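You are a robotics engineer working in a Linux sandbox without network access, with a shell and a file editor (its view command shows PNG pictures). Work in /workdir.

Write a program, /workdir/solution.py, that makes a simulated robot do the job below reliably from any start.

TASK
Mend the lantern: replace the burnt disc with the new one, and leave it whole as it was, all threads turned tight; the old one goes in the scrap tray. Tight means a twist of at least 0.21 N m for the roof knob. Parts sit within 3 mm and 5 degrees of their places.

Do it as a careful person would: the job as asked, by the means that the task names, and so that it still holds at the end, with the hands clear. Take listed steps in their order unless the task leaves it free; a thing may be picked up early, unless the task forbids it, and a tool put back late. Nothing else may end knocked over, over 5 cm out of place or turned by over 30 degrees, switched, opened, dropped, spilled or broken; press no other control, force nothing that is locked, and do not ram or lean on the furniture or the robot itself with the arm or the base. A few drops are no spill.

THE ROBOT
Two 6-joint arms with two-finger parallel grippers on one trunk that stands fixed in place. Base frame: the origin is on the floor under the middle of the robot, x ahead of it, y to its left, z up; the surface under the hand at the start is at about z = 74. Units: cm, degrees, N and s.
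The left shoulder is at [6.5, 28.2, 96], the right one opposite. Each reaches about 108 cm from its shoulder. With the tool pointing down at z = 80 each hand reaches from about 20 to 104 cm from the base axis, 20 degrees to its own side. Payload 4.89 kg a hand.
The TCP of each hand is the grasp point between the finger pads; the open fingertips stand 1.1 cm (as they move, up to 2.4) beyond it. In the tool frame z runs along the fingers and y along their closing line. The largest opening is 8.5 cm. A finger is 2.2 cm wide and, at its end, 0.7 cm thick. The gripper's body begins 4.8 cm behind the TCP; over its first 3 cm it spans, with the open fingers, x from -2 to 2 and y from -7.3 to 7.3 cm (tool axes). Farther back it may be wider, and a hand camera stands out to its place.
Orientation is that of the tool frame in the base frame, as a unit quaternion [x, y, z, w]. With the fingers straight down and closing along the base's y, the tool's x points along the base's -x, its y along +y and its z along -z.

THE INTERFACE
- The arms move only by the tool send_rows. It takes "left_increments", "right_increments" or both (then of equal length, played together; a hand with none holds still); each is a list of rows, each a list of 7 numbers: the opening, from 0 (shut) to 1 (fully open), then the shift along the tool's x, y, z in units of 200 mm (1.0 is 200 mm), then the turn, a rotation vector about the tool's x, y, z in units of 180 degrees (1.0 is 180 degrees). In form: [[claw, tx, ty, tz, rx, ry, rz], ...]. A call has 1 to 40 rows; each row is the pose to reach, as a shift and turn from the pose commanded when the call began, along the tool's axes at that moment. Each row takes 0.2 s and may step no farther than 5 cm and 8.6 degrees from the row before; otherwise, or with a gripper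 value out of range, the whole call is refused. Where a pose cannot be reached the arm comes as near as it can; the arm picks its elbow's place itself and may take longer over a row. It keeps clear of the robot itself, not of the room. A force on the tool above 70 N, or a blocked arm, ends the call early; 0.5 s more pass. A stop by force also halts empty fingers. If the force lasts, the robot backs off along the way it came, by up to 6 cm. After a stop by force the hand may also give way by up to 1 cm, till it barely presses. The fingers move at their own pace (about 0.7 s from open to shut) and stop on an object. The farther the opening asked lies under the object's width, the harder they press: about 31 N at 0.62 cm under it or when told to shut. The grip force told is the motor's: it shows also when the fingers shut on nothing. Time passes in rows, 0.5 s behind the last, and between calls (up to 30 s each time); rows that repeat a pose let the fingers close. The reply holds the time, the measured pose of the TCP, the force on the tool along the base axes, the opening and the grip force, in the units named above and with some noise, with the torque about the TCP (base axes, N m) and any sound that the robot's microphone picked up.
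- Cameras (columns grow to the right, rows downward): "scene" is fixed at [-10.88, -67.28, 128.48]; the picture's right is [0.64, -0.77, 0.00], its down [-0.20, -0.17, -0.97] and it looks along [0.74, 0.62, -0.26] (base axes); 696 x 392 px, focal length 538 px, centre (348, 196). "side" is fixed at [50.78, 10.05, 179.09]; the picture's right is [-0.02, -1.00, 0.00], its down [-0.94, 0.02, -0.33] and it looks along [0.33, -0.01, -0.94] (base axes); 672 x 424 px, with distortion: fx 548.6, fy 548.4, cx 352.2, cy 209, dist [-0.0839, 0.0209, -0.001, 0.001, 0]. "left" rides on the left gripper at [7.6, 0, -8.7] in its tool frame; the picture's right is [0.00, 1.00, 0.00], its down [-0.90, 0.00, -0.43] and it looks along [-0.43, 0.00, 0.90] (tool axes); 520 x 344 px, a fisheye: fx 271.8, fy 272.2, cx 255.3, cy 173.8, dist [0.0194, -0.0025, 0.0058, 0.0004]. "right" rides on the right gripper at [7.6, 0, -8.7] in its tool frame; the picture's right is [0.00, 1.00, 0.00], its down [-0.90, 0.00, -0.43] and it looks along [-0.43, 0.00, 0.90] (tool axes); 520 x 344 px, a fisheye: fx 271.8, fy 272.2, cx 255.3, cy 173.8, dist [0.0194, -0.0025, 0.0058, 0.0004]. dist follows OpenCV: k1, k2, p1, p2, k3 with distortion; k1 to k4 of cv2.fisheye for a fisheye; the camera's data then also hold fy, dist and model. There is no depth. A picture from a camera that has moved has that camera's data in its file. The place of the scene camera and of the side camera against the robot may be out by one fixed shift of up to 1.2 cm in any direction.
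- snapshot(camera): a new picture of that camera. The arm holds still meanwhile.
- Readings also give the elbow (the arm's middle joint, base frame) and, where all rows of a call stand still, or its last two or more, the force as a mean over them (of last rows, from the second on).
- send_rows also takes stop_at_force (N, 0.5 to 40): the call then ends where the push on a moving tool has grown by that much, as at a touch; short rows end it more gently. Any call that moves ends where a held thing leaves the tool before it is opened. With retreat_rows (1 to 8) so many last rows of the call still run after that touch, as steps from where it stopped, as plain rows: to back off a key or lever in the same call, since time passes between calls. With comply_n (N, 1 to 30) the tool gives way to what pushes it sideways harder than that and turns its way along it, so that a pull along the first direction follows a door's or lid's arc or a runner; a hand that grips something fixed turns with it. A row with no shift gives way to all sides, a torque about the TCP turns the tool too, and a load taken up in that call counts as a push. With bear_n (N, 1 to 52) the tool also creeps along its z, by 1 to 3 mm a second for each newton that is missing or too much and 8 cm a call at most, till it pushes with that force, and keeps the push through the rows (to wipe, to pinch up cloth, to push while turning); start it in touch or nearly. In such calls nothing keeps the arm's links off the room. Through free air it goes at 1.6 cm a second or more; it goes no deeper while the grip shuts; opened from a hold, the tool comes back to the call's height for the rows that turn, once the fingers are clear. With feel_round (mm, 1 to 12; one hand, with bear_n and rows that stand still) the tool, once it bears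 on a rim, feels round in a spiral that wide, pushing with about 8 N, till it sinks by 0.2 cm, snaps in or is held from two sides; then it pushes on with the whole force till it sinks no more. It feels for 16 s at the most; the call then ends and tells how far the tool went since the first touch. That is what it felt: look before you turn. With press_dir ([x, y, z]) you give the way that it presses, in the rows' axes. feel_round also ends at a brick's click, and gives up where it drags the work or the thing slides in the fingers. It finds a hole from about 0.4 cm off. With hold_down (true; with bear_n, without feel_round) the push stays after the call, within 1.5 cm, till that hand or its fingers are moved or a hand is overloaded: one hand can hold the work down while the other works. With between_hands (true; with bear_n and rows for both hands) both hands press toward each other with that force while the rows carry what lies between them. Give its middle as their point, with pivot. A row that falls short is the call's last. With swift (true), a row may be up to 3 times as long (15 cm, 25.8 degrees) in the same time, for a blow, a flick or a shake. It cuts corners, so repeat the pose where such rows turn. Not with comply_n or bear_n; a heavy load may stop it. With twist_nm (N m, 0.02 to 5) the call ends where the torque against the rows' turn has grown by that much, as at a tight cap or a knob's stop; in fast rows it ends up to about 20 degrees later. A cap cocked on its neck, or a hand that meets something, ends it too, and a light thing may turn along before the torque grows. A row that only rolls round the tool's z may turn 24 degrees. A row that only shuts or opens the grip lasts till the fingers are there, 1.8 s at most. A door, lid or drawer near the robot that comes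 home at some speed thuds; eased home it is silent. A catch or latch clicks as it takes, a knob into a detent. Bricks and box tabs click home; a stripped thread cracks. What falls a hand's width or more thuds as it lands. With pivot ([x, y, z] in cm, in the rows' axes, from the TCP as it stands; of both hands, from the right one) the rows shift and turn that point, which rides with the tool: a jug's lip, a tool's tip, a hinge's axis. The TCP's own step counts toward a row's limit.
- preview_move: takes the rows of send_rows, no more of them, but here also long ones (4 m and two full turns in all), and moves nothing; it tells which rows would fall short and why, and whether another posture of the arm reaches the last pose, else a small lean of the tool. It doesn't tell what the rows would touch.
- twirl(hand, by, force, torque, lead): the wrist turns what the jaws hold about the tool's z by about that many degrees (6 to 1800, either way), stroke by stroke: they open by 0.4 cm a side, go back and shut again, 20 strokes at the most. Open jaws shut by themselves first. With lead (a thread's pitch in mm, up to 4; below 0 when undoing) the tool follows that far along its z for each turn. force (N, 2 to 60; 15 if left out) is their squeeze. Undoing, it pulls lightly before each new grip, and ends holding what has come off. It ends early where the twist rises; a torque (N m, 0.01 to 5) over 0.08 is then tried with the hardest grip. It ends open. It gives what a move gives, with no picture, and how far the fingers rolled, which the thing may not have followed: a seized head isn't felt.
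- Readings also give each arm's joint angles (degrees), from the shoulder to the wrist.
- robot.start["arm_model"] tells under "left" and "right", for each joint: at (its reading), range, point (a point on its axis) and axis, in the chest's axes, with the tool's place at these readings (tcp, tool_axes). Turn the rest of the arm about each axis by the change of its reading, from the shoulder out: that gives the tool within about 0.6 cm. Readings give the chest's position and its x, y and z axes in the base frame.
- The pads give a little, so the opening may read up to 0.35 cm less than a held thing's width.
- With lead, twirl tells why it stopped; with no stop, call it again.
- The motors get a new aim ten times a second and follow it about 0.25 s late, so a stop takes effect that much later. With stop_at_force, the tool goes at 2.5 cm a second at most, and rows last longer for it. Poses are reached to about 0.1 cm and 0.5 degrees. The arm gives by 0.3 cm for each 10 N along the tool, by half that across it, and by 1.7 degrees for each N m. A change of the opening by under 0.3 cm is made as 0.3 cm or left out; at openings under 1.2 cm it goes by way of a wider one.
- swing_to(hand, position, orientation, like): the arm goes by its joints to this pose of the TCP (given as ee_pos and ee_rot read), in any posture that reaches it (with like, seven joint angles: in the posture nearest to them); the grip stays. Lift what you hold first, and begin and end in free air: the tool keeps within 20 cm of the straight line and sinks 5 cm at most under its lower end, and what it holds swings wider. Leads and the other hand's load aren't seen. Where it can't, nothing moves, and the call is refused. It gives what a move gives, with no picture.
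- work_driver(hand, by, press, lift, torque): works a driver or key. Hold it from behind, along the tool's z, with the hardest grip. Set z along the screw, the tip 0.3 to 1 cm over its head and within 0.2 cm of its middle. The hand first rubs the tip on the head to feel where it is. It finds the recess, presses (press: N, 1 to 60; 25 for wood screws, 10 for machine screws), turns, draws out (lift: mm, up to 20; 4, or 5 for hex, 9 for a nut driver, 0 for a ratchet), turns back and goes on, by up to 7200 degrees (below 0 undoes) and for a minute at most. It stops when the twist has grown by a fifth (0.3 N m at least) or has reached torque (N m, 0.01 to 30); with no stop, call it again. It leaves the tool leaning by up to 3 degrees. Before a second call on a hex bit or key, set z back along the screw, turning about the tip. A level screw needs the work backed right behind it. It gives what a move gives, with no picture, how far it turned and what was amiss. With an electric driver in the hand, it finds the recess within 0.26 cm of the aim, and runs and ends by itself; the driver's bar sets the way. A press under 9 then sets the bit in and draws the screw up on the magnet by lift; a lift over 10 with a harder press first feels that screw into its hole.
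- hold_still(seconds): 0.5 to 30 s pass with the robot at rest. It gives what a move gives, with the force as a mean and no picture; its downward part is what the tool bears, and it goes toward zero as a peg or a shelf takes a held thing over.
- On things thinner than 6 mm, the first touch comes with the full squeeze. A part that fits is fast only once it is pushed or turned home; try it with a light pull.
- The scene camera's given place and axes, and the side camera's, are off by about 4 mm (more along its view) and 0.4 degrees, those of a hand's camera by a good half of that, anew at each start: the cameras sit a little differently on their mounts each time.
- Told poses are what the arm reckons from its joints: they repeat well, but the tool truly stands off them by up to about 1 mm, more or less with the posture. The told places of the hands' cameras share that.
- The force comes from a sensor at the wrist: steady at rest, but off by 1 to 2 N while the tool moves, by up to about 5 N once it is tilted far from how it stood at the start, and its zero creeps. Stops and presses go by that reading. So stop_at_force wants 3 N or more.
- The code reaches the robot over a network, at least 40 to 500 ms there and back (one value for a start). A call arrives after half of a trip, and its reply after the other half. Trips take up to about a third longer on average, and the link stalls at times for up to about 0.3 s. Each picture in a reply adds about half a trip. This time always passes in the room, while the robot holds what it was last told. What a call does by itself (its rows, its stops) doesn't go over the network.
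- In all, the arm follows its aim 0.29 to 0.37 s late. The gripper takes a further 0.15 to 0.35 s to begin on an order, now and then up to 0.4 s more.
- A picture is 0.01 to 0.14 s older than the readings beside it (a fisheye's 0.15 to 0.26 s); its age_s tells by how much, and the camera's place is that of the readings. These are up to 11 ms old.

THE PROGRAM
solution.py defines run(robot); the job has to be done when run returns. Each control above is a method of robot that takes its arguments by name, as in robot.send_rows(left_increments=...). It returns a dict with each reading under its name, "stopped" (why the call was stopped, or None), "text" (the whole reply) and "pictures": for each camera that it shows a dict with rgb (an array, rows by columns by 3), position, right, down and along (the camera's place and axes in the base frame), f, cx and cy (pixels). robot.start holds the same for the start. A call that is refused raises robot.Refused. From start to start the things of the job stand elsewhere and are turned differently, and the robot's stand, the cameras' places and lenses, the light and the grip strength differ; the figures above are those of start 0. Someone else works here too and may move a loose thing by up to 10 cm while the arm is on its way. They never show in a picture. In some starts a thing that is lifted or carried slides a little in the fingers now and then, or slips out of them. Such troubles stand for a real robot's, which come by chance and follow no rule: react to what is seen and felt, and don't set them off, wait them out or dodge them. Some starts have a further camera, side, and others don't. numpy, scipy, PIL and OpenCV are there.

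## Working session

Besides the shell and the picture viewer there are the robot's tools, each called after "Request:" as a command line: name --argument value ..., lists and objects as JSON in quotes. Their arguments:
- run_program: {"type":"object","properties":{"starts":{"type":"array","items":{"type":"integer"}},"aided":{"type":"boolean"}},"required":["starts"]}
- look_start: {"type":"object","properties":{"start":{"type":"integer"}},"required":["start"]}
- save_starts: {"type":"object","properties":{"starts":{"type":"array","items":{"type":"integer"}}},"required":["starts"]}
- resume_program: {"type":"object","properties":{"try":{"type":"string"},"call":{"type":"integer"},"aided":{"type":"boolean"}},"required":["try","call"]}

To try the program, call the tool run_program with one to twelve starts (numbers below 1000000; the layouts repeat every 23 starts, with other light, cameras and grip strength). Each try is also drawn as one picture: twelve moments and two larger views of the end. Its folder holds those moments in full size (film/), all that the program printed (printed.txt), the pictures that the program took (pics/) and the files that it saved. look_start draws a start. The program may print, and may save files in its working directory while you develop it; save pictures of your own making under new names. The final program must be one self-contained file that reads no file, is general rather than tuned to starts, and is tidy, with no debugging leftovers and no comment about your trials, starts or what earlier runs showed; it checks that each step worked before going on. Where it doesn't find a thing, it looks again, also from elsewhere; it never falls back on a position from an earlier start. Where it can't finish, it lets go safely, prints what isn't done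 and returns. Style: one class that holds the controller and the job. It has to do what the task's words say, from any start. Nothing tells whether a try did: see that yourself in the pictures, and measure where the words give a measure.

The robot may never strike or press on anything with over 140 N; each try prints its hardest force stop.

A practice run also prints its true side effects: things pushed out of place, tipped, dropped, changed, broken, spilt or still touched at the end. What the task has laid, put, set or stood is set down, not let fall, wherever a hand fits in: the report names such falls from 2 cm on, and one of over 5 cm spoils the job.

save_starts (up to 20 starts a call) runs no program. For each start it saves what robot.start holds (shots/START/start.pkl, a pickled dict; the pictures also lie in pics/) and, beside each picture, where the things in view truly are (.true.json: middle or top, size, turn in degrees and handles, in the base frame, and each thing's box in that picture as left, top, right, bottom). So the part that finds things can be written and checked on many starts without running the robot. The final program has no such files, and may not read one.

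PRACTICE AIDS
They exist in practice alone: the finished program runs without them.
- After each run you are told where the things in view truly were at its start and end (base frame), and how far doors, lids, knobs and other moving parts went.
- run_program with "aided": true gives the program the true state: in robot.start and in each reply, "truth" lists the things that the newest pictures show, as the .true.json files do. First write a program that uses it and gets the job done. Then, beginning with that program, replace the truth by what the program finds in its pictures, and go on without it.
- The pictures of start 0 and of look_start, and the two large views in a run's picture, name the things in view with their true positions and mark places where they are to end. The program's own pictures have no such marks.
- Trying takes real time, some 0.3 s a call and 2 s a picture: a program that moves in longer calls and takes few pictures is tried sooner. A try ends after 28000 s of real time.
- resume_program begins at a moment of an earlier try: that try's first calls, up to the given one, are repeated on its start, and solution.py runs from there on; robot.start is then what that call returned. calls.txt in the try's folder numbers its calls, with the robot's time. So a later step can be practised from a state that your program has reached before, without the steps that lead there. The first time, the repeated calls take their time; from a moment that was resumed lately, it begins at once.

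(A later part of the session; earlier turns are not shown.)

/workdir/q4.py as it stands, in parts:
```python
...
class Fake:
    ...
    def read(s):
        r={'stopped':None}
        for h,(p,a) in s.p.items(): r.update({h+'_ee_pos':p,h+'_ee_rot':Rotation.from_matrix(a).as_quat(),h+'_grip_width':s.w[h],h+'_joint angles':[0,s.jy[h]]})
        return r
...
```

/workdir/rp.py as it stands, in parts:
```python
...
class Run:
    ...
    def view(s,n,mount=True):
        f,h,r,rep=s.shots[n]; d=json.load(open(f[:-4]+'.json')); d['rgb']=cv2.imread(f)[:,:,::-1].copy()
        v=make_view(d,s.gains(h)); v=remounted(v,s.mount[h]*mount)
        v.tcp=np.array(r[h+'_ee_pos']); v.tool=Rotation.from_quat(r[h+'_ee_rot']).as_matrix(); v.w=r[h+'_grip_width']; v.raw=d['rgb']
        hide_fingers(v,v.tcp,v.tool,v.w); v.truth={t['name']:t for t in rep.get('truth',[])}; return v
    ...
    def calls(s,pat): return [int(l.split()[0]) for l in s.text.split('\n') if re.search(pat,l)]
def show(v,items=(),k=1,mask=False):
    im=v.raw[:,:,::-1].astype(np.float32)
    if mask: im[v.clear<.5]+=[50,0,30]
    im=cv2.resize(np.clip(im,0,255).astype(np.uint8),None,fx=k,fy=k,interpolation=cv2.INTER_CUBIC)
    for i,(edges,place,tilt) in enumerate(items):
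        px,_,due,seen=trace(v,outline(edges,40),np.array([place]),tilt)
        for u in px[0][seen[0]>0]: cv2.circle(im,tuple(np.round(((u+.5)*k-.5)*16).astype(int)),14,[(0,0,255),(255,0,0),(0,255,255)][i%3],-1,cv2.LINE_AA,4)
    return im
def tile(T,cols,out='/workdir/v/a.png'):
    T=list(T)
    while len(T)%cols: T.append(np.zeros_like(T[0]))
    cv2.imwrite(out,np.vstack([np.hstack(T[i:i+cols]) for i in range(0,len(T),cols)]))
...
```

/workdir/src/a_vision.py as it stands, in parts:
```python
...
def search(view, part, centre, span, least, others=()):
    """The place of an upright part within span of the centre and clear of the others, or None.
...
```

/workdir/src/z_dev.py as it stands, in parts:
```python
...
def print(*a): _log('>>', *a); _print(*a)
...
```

```bash
cd /workdir && cat > land.py <<'E'
import glob,sys,re
for f in sorted(glob.glob(sys.argv[1]+'/dev.txt')):
    L=open(f).read().split('\n'); print('==',f.split('/')[1])
    for i,l in enumerate(L):
        if l.startswith('LANDED'):
            bad=i+1<len(L) and L[i+1].startswith('SAMPLE')
            prev=[x for x in L[max(0,i-4):i] if x.startswith(('DROP','TOPPLED'))]
            if bad or len(sys.argv)>2 or 'TRUE' not in l: print('  ',re.sub(r'\s+',' ',(prev[-1] if prev else '')),'|',l.split('TRUE')[-1], L[i+1].split()[-1] if bad else '')
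E
python3 land.py 'runs/017_*'; cat runs/017_*/dev.txt | grep -c "^DROP"
```

```text
== 017_start46
   DROP medium louvre from [-6.14 8.21 14.86] |  [80.0, 32.4, 77.8] zc-h/2 76.50 yaw -84.0 tilt 40 136
   DROP large louvre from [-8.96 -3.21 15.18] |  [77.6, 19.9, 78.0] zc-h/2 76.70 yaw -93.0 tilt 33 177
   TOPPLED large louvre |  [68.7, 19.6, 75.3] zc-h/2 74.00 yaw -139.0 tilt 180 297
   TOPPLED globe |  [63.7, 80.7, 80.2] zc-h/2 75.45 yaw 55.0 tilt 90 429
== 017_start47
   DROP small louvre from [-2.8 11.19 11.5 ] |  [71.6, 38.5, 75.7] zc-h/2 74.40 yaw 129.0 tilt 135 108
   DROP large louvre from [-5.15 -6.44 19.5 ] | LANDED large louvre  
   DROP burnt disc from [-6.5 -6.01 19.5 ] |  [73.0, 20.3, 75.1] zc-h/2 74.20 yaw -81.0 tilt 2 279
   TOPPLED small louvre |  [79.2, 48.0, 75.7] zc-h/2 74.40 yaw -62.0 tilt 135 371
== 017_start48
   DROP large louvre from [-4.45 -8.61 17.08] |  [89.2, -0.6, 75.3] zc-h/2 74.00 yaw 83.0 tilt 180 202
   TOPPLED medium louvre |  [65.9, 52.0, 75.3] zc-h/2 74.00 yaw -43.0 tilt 180 381
   DROP medium louvre from [-2.42 -1.32 19.7 ] | LANDED medium louvre  
   DROP small louvre from [-2.2 10.09 13. ] |  [82.9, 32.6, 75.5] zc-h/2 74.20 yaw -180.0 tilt 3 483
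== 017_start49
== 017_start50
   DROP knob from [ 2.43 14.67 15.5 ] |  [90.9, 38.9, 75.1] zc-h/2 74.00 yaw -34.0 tilt 180 54
   DROP globe from [-4.22 10.95 15. ] |  [75.6, 50.6, 78.7] zc-h/2 73.95 yaw 109.0 tilt 180 195
   DROP new disc from [ 2.48 -7.53 19.5 ] |  [89.2, 2.0, 75.6] zc-h/2 74.70 yaw -159.0 tilt 7 289
   TOPPLED large louvre |  [71.2, -2.1, 75.3] zc-h/2 74.00 yaw 21.0 tilt 180 389
   DROP large louvre from [-6.88 -6.09 19. ] |  [73.9, 10.2, 75.6] zc-h/2 74.30 yaw -68.0 tilt 4 432
   TOPPLED roof | LANDED roof  
== 017_start51
   DROP burnt disc from [-8.28 -8.67 16.19] |  [77.4, 7.2, 77.5] zc-h/2 76.60 yaw -107.0 tilt 26 167
   DROP large louvre from [-4.97 -1.7 19.5 ] |  [77.1, 11.8, 78.0] zc-h/2 76.70 yaw -91.0 tilt 34 226
   TOPPLED medium louvre | LANDED medium louvre  
   TOPPLED globe |  [64.5, 71.6, 80.2] zc-h/2 75.45 yaw 55.0 tilt 90 359
== 017_start52
   DROP medium louvre from [-5.46 7.09 19.5 ] |  [76.5, 31.0, 75.3] zc-h/2 74.00 yaw 99.0 tilt 180 94
   DROP large louvre from [-8.14 -2.86 17.34] |  [76.5, 21.7, 77.9] zc-h/2 76.60 yaw -87.0 tilt 32 201
   DROP large louvre from [-7.28 -2.91 19.5 ] |  [77.6, 20.2, 78.0] zc-h/2 76.70 yaw -113.0 tilt 33 262
   TOPPLED roof | LANDED roof  
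== 017_start53
   TOPPLED large louvre | LANDED large louvre  
   TOPPLED medium louvre | LANDED medium louvre  
   DROP medium louvre from [-1.83 2.38 19.7 ] | LANDED medium louvre  
== 017_start54
== 017_start55
   DROP large louvre from [-7.29 -2.58 19.5 ] |  [63.4, 22.6, 75.3] zc-h/2 74.00 yaw -56.0 tilt 180 117
   TOPPLED large louvre |  [69.0, 24.6, 75.3] zc-h/2 74.00 yaw -153.0 tilt 180 198
   TOPPLED medium louvre |  [69.4, 54.0, 75.7] zc-h/2 74.40 yaw 6.0 tilt 144 259
   DROP small louvre from [-0.4 11.14 12.1 ] |  [85.3, 43.7, 75.5] zc-h/2 74.20 yaw -146.0 tilt 3 340
== 017_start56
== 017_start57
   DROP medium louvre from [-3.77 7.13 19.5 ] |  [77.1, 22.3, 75.3] zc-h/2 74.00 yaw -40.0 tilt 180 145
   DROP burnt disc from [-5.94 -8.74 14.7 ] |  [79.8, 0.2, 77.6] zc-h/2 76.70 yaw -81.0 tilt 25 202
   TOPPLED medium louvre |  [76.1, 29.0, 75.3] zc-h/2 74.00 yaw -176.0 tilt 180 327
   TOPPLED globe |  [64.6, 66.4, 80.2] zc-h/2 75.45 yaw 65.0 tilt 90 428
59
```

```bash
cd /workdir && grep -n -B22 -A6 "passed its limit" runs/017_start50/dev.txt | grep -v "search " | cut -c1-210 | head -60
```

```text
286- 324 1002.2       hover(new disc, yaw-10/lean37/bank0, 4.40) -> [ 69.04 -25.98  74.  ] mount  TRUE [69.0, -26.0, 74.9] zc-h/2 74.00 yaw -109.0 tilt 0
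287- 325 1007.5       probe([ 68.06 -25.82  77.01], 6) -> False at [ 68.01 -25.87  77.04] F [1.2, -2.0, 2.1] Tz 0.17 w 4.4
288- 326 1009.3       grip(0) ->  at [ 68.   -25.87  77.05] F [0.8, -1.7, 2.6] Tz 0.19 w 2.56
289- 327 1013.5     probe([ 68.06 -25.82  81.01], 15) -> False at [ 68.05 -25.85  81.02] F [1.1, -1.8, 0.3] Tz 0.11 w 2.56
290- 329 1019.2   sense() -> foot [85.99 14.97 93.62] d_offset [-0.05 -0.   -0.01] up [0.18 0.01] TRUE [86.0, 15.0, 94.5] zc-h/2 93.60 yaw -109.0 tilt 0
291- 330 1028.4     probe([85.   15.16 79.48], 5) -> True at [85.04 15.16 81.05] F [2.1, -1.7, 2.1] Tz 0.17 w 2.56
292- 330 1028.4   lower([86.02 14.99 78.  ], 5) -> 0.07 at [85.04 15.16 81.05] F [2.1, -1.7, 2.1] Tz 0.17 w 2.56
293- 331 1030.1   grip(4.20) -> 
295- 333 1032.3   check_seat(new disc) -> TRUE [86.0, 15.0, 78.9] zc-h/2 78.00 yaw -110.0 tilt 0
296- 333 1032.3 locate(large louvre) [left]
297- 335 1038.5   grip(8.50) -> 
299- 336 1038.5 locate(large louvre) -> [70.91  3.04 74.  ] mounted False lost False TRUE [71.0, 3.0, 75.3] zc-h/2 74.00 yaw -92.0 tilt 0
300- 336 1038.5 take(large louvre, yaw-10/lean45/bank0) [left]
301- 338 1045.6     grip(4.20) -> 
303- 339 1045.6   hover(large louvre, yaw-10/lean45/bank0, 4.20) -> [70.99  3.07 74.  ] mount  TRUE [71.0, 3.0, 75.3] zc-h/2 74.00 yaw -92.0 tilt 0
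304- 340 1050.8   probe([69.78  3.27 77.66], 6) -> False at [69.77  3.27 77.68] F [1.4, -2.1, 2.0] Tz 0.2 w 4.16
305- 341 1052.6   grip(0) ->  at [69.77  3.27 77.69] F [1.5, -2.3, 2.3] Tz 0.22 w 2.37
306- 342 1056.8 probe([69.78  3.27 81.66], 15) -> False at [69.82  3.25 81.6 ] F [1.3, -2.1, 0.9] Tz 0.18 w 2.37
307:      !343 send_rows stopped in row 21 (left hand): the force on the tool passed its limit at 145 N (the readings are from after the stop); the commanded pose is now the measured one ['stops so far: 1, the 
308:>> a move was stopped: stopped in row 21 (left hand): the force on the tool passed its limit at 145 N (the readings are from after the stop); the commanded pose is now the measured one
309- 343 1061.8 recover() [left]
310- 343 1061.8   let_go() [left]
311-      !344 send_rows stopped in row 2 (left hand): the force on the tool changed by as much as was asked; the commanded pose now lies on the row's line, as far along as the tool got ['stops so far: 1, the h
312- 344 1062.9       probe([73.35  5.91 72.61], 4) -> True at [73.19  5.96 85.63] F [-2.8, -1.4, 3.2] Tz -0.03 w 2.37
313- 344 1062.9     lower([70.85  2.97 74.  ]) -> 11.44 at [73.19  5.96 85.63] F [-2.8, -1.4, 3.2] Tz -0.03 w 2.37
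314-      !345 send_rows  ['stops so far: 1, the hardest at 145 N']
```

```bash
cd /workdir && grep -h "inspect(" runs/017_*/dev.txt | grep -v "inspect(knob" | python3 -c "
import sys,re,numpy as np
n=0;none=0;ok=[]
for l in sys.stdin:
    if '-> None' in l: none+=1; print('NONE',l.strip()[12:150]) ; continue
    m=re.search(r'inspect\((.*?),.*mid \[(.*?)\] tilt (\S+) up.*TRUE \[(.*?)\].*tilt (\d+)',l)
    if not m: print('NOTRUTH',l.strip()[12:150]); continue
    e=np.array(m[2].split(),float)-np.array(m[4].split(','),float); dt=float(m[3])-float(m[5])
    if 'globe' in m[1]: dt=min(abs(dt),abs(180-float(m[3])-float(m[5])))
    if np.abs(e).max()>.25 or abs(dt)>2.5: print('OFF',m[1],e.round(2),m[3],m[5],l.split()[0])
    else: ok.append([*e,dt])
print(len(ok),np.mean(ok,0).round(2),np.std(ok,0).round(2))
" | cut -c1-170 | head -50
```

```text
NONE    inspect(large louvre, [84.4  18.38 80.09]) -> None TRUE [77.6, 19.9, 78.0] zc-h/2 76.70 yaw -93.0 tilt 33
OFF large louvre [25.69 -2.55  1.1 ] 57.4 33 213
OFF large louvre [26.96  4.02  0.98] 64.9 33 224
NONE    inspect(globe, [49.86 80.28 81.65]) -> None TRUE [63.7, 80.7, 80.2] zc-h/2 75.45 yaw 55.0 tilt 90
NONE    inspect(globe, [87.67 81.71 81.33]) -> None TRUE [63.7, 80.7, 80.2] zc-h/2 75.45 yaw 55.0 tilt 90
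NONE    inspect(globe, [86.56 90.87 80.29]) -> None TRUE [63.7, 80.7, 80.2] zc-h/2 75.45 yaw 55.0 tilt 90
NONE    inspect(globe, [40.19 80.4  81.45]) -> None TRUE [63.7, 80.7, 80.2] zc-h/2 75.45 yaw 55.0 tilt 90
OFF globe [-13.75  -1.9    0.96] 106.8 90 469
NONE    inspect(globe, [29.77 83.32 81.15]) -> None TRUE [64.7, 79.7, 80.2] zc-h/2 75.45 yaw 54.0 tilt 90
NONE    inspect(globe, [32.97 78.82 88.41]) -> None TRUE [64.7, 79.7, 80.2] zc-h/2 75.45 yaw 54.0 tilt 90
NONE    inspect(globe, [70.37 90.83 80.52]) -> None TRUE [64.7, 79.7, 80.2] zc-h/2 75.45 yaw 54.0 tilt 90
NONE    inspect(globe, [65.05 80.42 78.14]) -> None TRUE [64.7, 79.7, 80.2] zc-h/2 75.45 yaw 54.0 tilt 90
NONE    inspect(globe, [39.82 80.31 81.91]) -> None TRUE [64.7, 79.7, 80.2] zc-h/2 75.45 yaw 54.0 tilt 90
OFF globe [-25.4   -1.24  -1.21] 71.9 90 514
OFF globe [-24.22  -0.14  -2.15] 69.0 90 529
OFF globe [-25.68 -13.67   0.19] 72.9 90 544
NONE    inspect(globe, [43.7  61.27 81.21]) -> None TRUE [64.7, 79.7, 80.2] zc-h/2 75.45 yaw 54.0 tilt 90
NONE    inspect(globe, [41.25 59.43 88.96]) -> None TRUE [64.7, 79.7, 80.2] zc-h/2 75.45 yaw 54.0 tilt 90
NONE    inspect(globe, [16.94 66.3  89.29]) -> None TRUE [64.7, 79.7, 80.2] zc-h/2 75.45 yaw 54.0 tilt 90
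NONE    inspect(globe, [64.6  80.04 79.44]) -> None TRUE [64.7, 79.7, 80.2] zc-h/2 75.45 yaw 54.0 tilt 90
NONE    inspect(globe, [39.44 80.27 81.86]) -> None TRUE [64.7, 79.7, 80.2] zc-h/2 75.45 yaw 54.0 tilt 90
NONE    inspect(globe, [40.56 80.89 89.06]) -> None TRUE [64.7, 79.7, 80.2] zc-h/2 75.45 yaw 54.0 tilt 90
OFF globe [-15.45 -16.96   4.13] 105.5 90 599
OFF globe [-24.74  -8.14   0.93] 78.4 90 614
OFF small louvre [29.39 -9.57  1.25] 55.6 135 127
NONE    inspect(small louvre, [88.07 26.16 78.56]) -> None TRUE [71.6, 38.5, 75.7] zc-h/2 74.40 yaw 129.0 tilt 135
NONE    inspect(small louvre, [87.75 23.9  85.42]) -> None TRUE [71.6, 38.5, 75.7] zc-h/2 74.40 yaw 129.0 tilt 135
OFF small louvre [ 29.59 -26.49  -1.81] 126.4 135 150
NONE    inspect(small louvre, [84.54 26.06 78.27]) -> None TRUE [71.6, 38.5, 75.7] zc-h/2 74.40 yaw 129.0 tilt 135
NONE    inspect(small louvre, [85.89 28.86 86.46]) -> None TRUE [71.6, 38.5, 75.7] zc-h/2 74.40 yaw 129.0 tilt 135
OFF small louvre [29.77 -8.75  2.23] 70.9 135 181
NOTRUTH    inspect(large louvre, [76.82  8.56 76.73]) -> mid [77.14  8.3  75.55] tilt 179.7 up [ 0.  0. -1.]
OFF burnt disc [0.01 0.1  0.28] 2.0 2 298
OFF small louvre [ 19.49 -20.65   0.79] 125.5 135 385
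NONE    inspect(small louvre, [82.22 68.47 85.95]) -> None TRUE [79.2, 48.0, 75.7] zc-h/2 74.40 yaw -62.0 tilt 135
NONE    inspect(small louvre, [89.18 26.31 78.35]) -> None TRUE [79.2, 48.0, 75.7] zc-h/2 74.40 yaw -62.0 tilt 135
OFF small louvre [ 21.72 -20.75   1.75] 59.5 135 416
NONE    inspect(small louvre, [106.82  25.78  78.43]) -> None TRUE [79.2, 48.0, 75.7] zc-h/2 74.40 yaw -62.0 tilt 135
NONE    inspect(small louvre, [109.79  35.61  79.01]) -> None TRUE [79.2, 48.0, 75.7] zc-h/2 74.40 yaw -62.0 tilt 135
NONE    inspect(small louvre, [88.04 26.23 78.83]) -> None TRUE [79.2, 48.0, 75.7] zc-h/2 74.40 yaw -62.0 tilt 135
NOTRUTH    inspect(small louvre, [106.19  -6.16  86.28]) -> mid [109.59  -6.5   90.99] tilt 90.1 up [ 0.34  0.94 -0.  ]
NOTRUTH    inspect(small louvre, [108.86   1.83  79.03]) -> mid [110.88   1.11  79.01] tilt 98.1 up [ 0.24  0.96 -0.14]
NONE    inspect(small louvre, [107.59  -8.76  78.95]) -> None TRUE [79.2, 48.0, 75.7] zc-h/2 74.40 yaw -62.0 tilt 135
OFF small louvre [ 26.94 -52.22   2.06] 69.9 135 470
OFF small louvre [ 15.09 -61.11   6.1 ] 150.1 135 482
NONE    inspect(small louvre, [84.1  26.04 78.43]) -> None TRUE [79.2, 48.0, 75.7] zc-h/2 74.40 yaw -62.0 tilt 135
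NONE    inspect(small louvre, [82.52 68.74 85.58]) -> None TRUE [79.2, 48.0, 75.7] zc-h/2 74.40 yaw -62.0 tilt 135
OFF small louvre [ 21.64 -19.5    1.89] 59.7 135 513
OFF small louvre [ 22.2  -15.04   1.87] 69.8 135 524
NONE    inspect(small louvre, [84.22 26.08 78.44]) -> None TRUE [79.2, 52.1, 75.7] zc-h/2 74.40 yaw -58.0 tilt 135
```

```bash
cd /workdir && for s in 46 51; do awk '/TOPPLED globe/{f=1} f' runs/017_start$s/dev.txt | grep -v "search \|let_go\|recover" | cut -c1-200 | head -22; done
```

```text
TOPPLED globe
 428 1306.6 grip(8.50) -> 
LANDED globe TRUE [63.7, 80.7, 80.2] zc-h/2 75.45 yaw 55.0 tilt 90
SAMPLE globe 429
 435 1322.7 install(globe) [left]
 435 1322.7   locate(globe) [left]
 443 1351.7     inspect(globe, [49.86 80.28 81.65]) -> None TRUE [63.7, 80.7, 80.2] zc-h/2 75.45 yaw 55.0 tilt 90
 449 1375.3     inspect(globe, [87.67 81.71 81.33]) -> None TRUE [63.7, 80.7, 80.2] zc-h/2 75.45 yaw 55.0 tilt 90
 455 1395.5     inspect(globe, [86.56 90.87 80.29]) -> None TRUE [63.7, 80.7, 80.2] zc-h/2 75.45 yaw 55.0 tilt 90
 463 1434.7     inspect(globe, [40.19 80.4  81.45]) -> None TRUE [63.7, 80.7, 80.2] zc-h/2 75.45 yaw 55.0 tilt 90
 469 1460.4     inspect(globe, [42.45 79.24 90.06]) -> mid [49.95 78.8  81.16] tilt 106.8 up [-0.96  0.   -0.29] TRUE [63.7, 80.7, 80.2] zc-h/2 75.45 yaw 55.0 tilt 90
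 469 1460.4   locate(globe) -> [49.95 78.8  78.97] mounted False lost True TRUE [63.7, 80.7, 80.2] zc-h/2 75.45 yaw 55.0 tilt 90
 469 1460.4   stand_up(globe, [54.5  78.79 82.53], [-0.96  0.   -0.29]) [left]
 469 1460.4     reach_for(globe, [336]) -> left [54.9  84.79 83.5 ] yaw0/lean-43/bank0
 470 1471.7     grip(2.32) -> 
 472 1477.3     probe([54.9  84.79 83.5 ], 6) -> True at [59.29 84.88 85.89] F [-0.4, 0.2, 4.7] Tz 0.04 w 2.32
>> the fingers met something on their way to the globe
 473 1481.4     probe([59.29 84.91 89.88], 15) -> False at [59.28 84.9  89.76] F [-0.4, 0.9, -1.5] Tz 0.05 w 2.32
 473 1481.4 install(globe) [left]
 473 1481.4   locate(globe) [left]
 475 1486.5     grip(8.50) -> 
 482 1512.4     inspect(globe, [29.77 83.32 81.15]) -> None TRUE [64.7, 79.7, 80.2] zc-h/2 75.45 yaw 54.0 tilt 90
TOPPLED globe
 358 1030.9 grip(8.50) -> 
LANDED globe TRUE [64.5, 71.6, 80.2] zc-h/2 75.45 yaw 55.0 tilt 90
SAMPLE globe 359
 365 1047.0 install(globe) [left]
 365 1047.0   locate(globe) [left]
 373 1077.1     inspect(globe, [49.68 72.61 81.47]) -> None TRUE [64.5, 71.6, 80.2] zc-h/2 75.45 yaw 55.0 tilt 90
 379 1104.4     inspect(globe, [87.6  72.4  81.75]) -> None TRUE [64.5, 71.6, 80.2] zc-h/2 75.45 yaw 55.0 tilt 90
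 385 1126.6     inspect(globe, [84.91 80.69 80.84]) -> None TRUE [64.5, 71.6, 80.2] zc-h/2 75.45 yaw 55.0 tilt 90
 393 1165.0     inspect(globe, [63.34 82.33 81.65]) -> None TRUE [64.5, 71.6, 80.2] zc-h/2 75.45 yaw 55.0 tilt 90
 399 1191.7     inspect(globe, [81.28 79.85 89.16]) -> mid [81.46 87.81 79.96] tilt 109.6 up [-0.   -0.94 -0.34] TRUE [64.5, 71.6, 80.2] zc-h/2 75.45 yaw 55.0 tilt 90
 399 1191.7   locate(globe) -> [81.46 87.81 77.89] mounted False lost True TRUE [64.5, 71.6, 80.2] zc-h/2 75.45 yaw 55.0 tilt 90
 399 1191.7   stand_up(globe, [81.46 92.28 81.55], [-0.   -0.94 -0.34]) [left]
 399 1191.7     reach_for(globe, [336]) -> left [75.65 93.42 79.91] yaw68/lean-20/bank-30
 400 1204.3     grip(2.32) -> 
 402 1212.5     probe([75.65 93.42 79.91], 6) -> False at [75.64 93.45 79.96] F [-0.9, -1.5, -0.7] Tz 0.1 w 2.28
 403 1214.1     grip(0) ->  at [75.63 93.44 79.98] F [-0.9, -1.5, -0.7] Tz 0.11 w 0.0
>> the fingers did not get the globe
 404 1215.4     grip(1.70) -> 
 405 1219.3     probe([75.65 93.42 83.91], 15) -> False at [75.62 93.46 83.9 ] F [-1.3, -2.3, -1.6] Tz 0.17 w 1.68
 405 1219.3 install(globe) [left]
 405 1219.3   locate(globe) [left]
```

```bash
cd /workdir && cat > q5.py <<'E'
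from rp import *
T=[]
for nm,n0 in (('017_start46',429),('017_start47',108),('017_start47',371)):
    r=Run(nm); ns=[n for n in sorted(r.shots) if n>=n0][:4]; print(nm,ns)
    T+=[show(r.view(n),k=.8) for n in ns]
r=Run('017_start52'); n0=r.calls(r'locate\(knob')[-5]; ns=[n for n in sorted(r.shots) if n>=n0][:4]; T+=[show(r.view(n),k=.8) for n in ns]
tile(T,4)
E
python3 q5.py
```

```text
017_start46 [429, 431, 433, 435]
017_start47 [108, 110, 112, 114]
017_start47 [371, 373, 375, 377]
```

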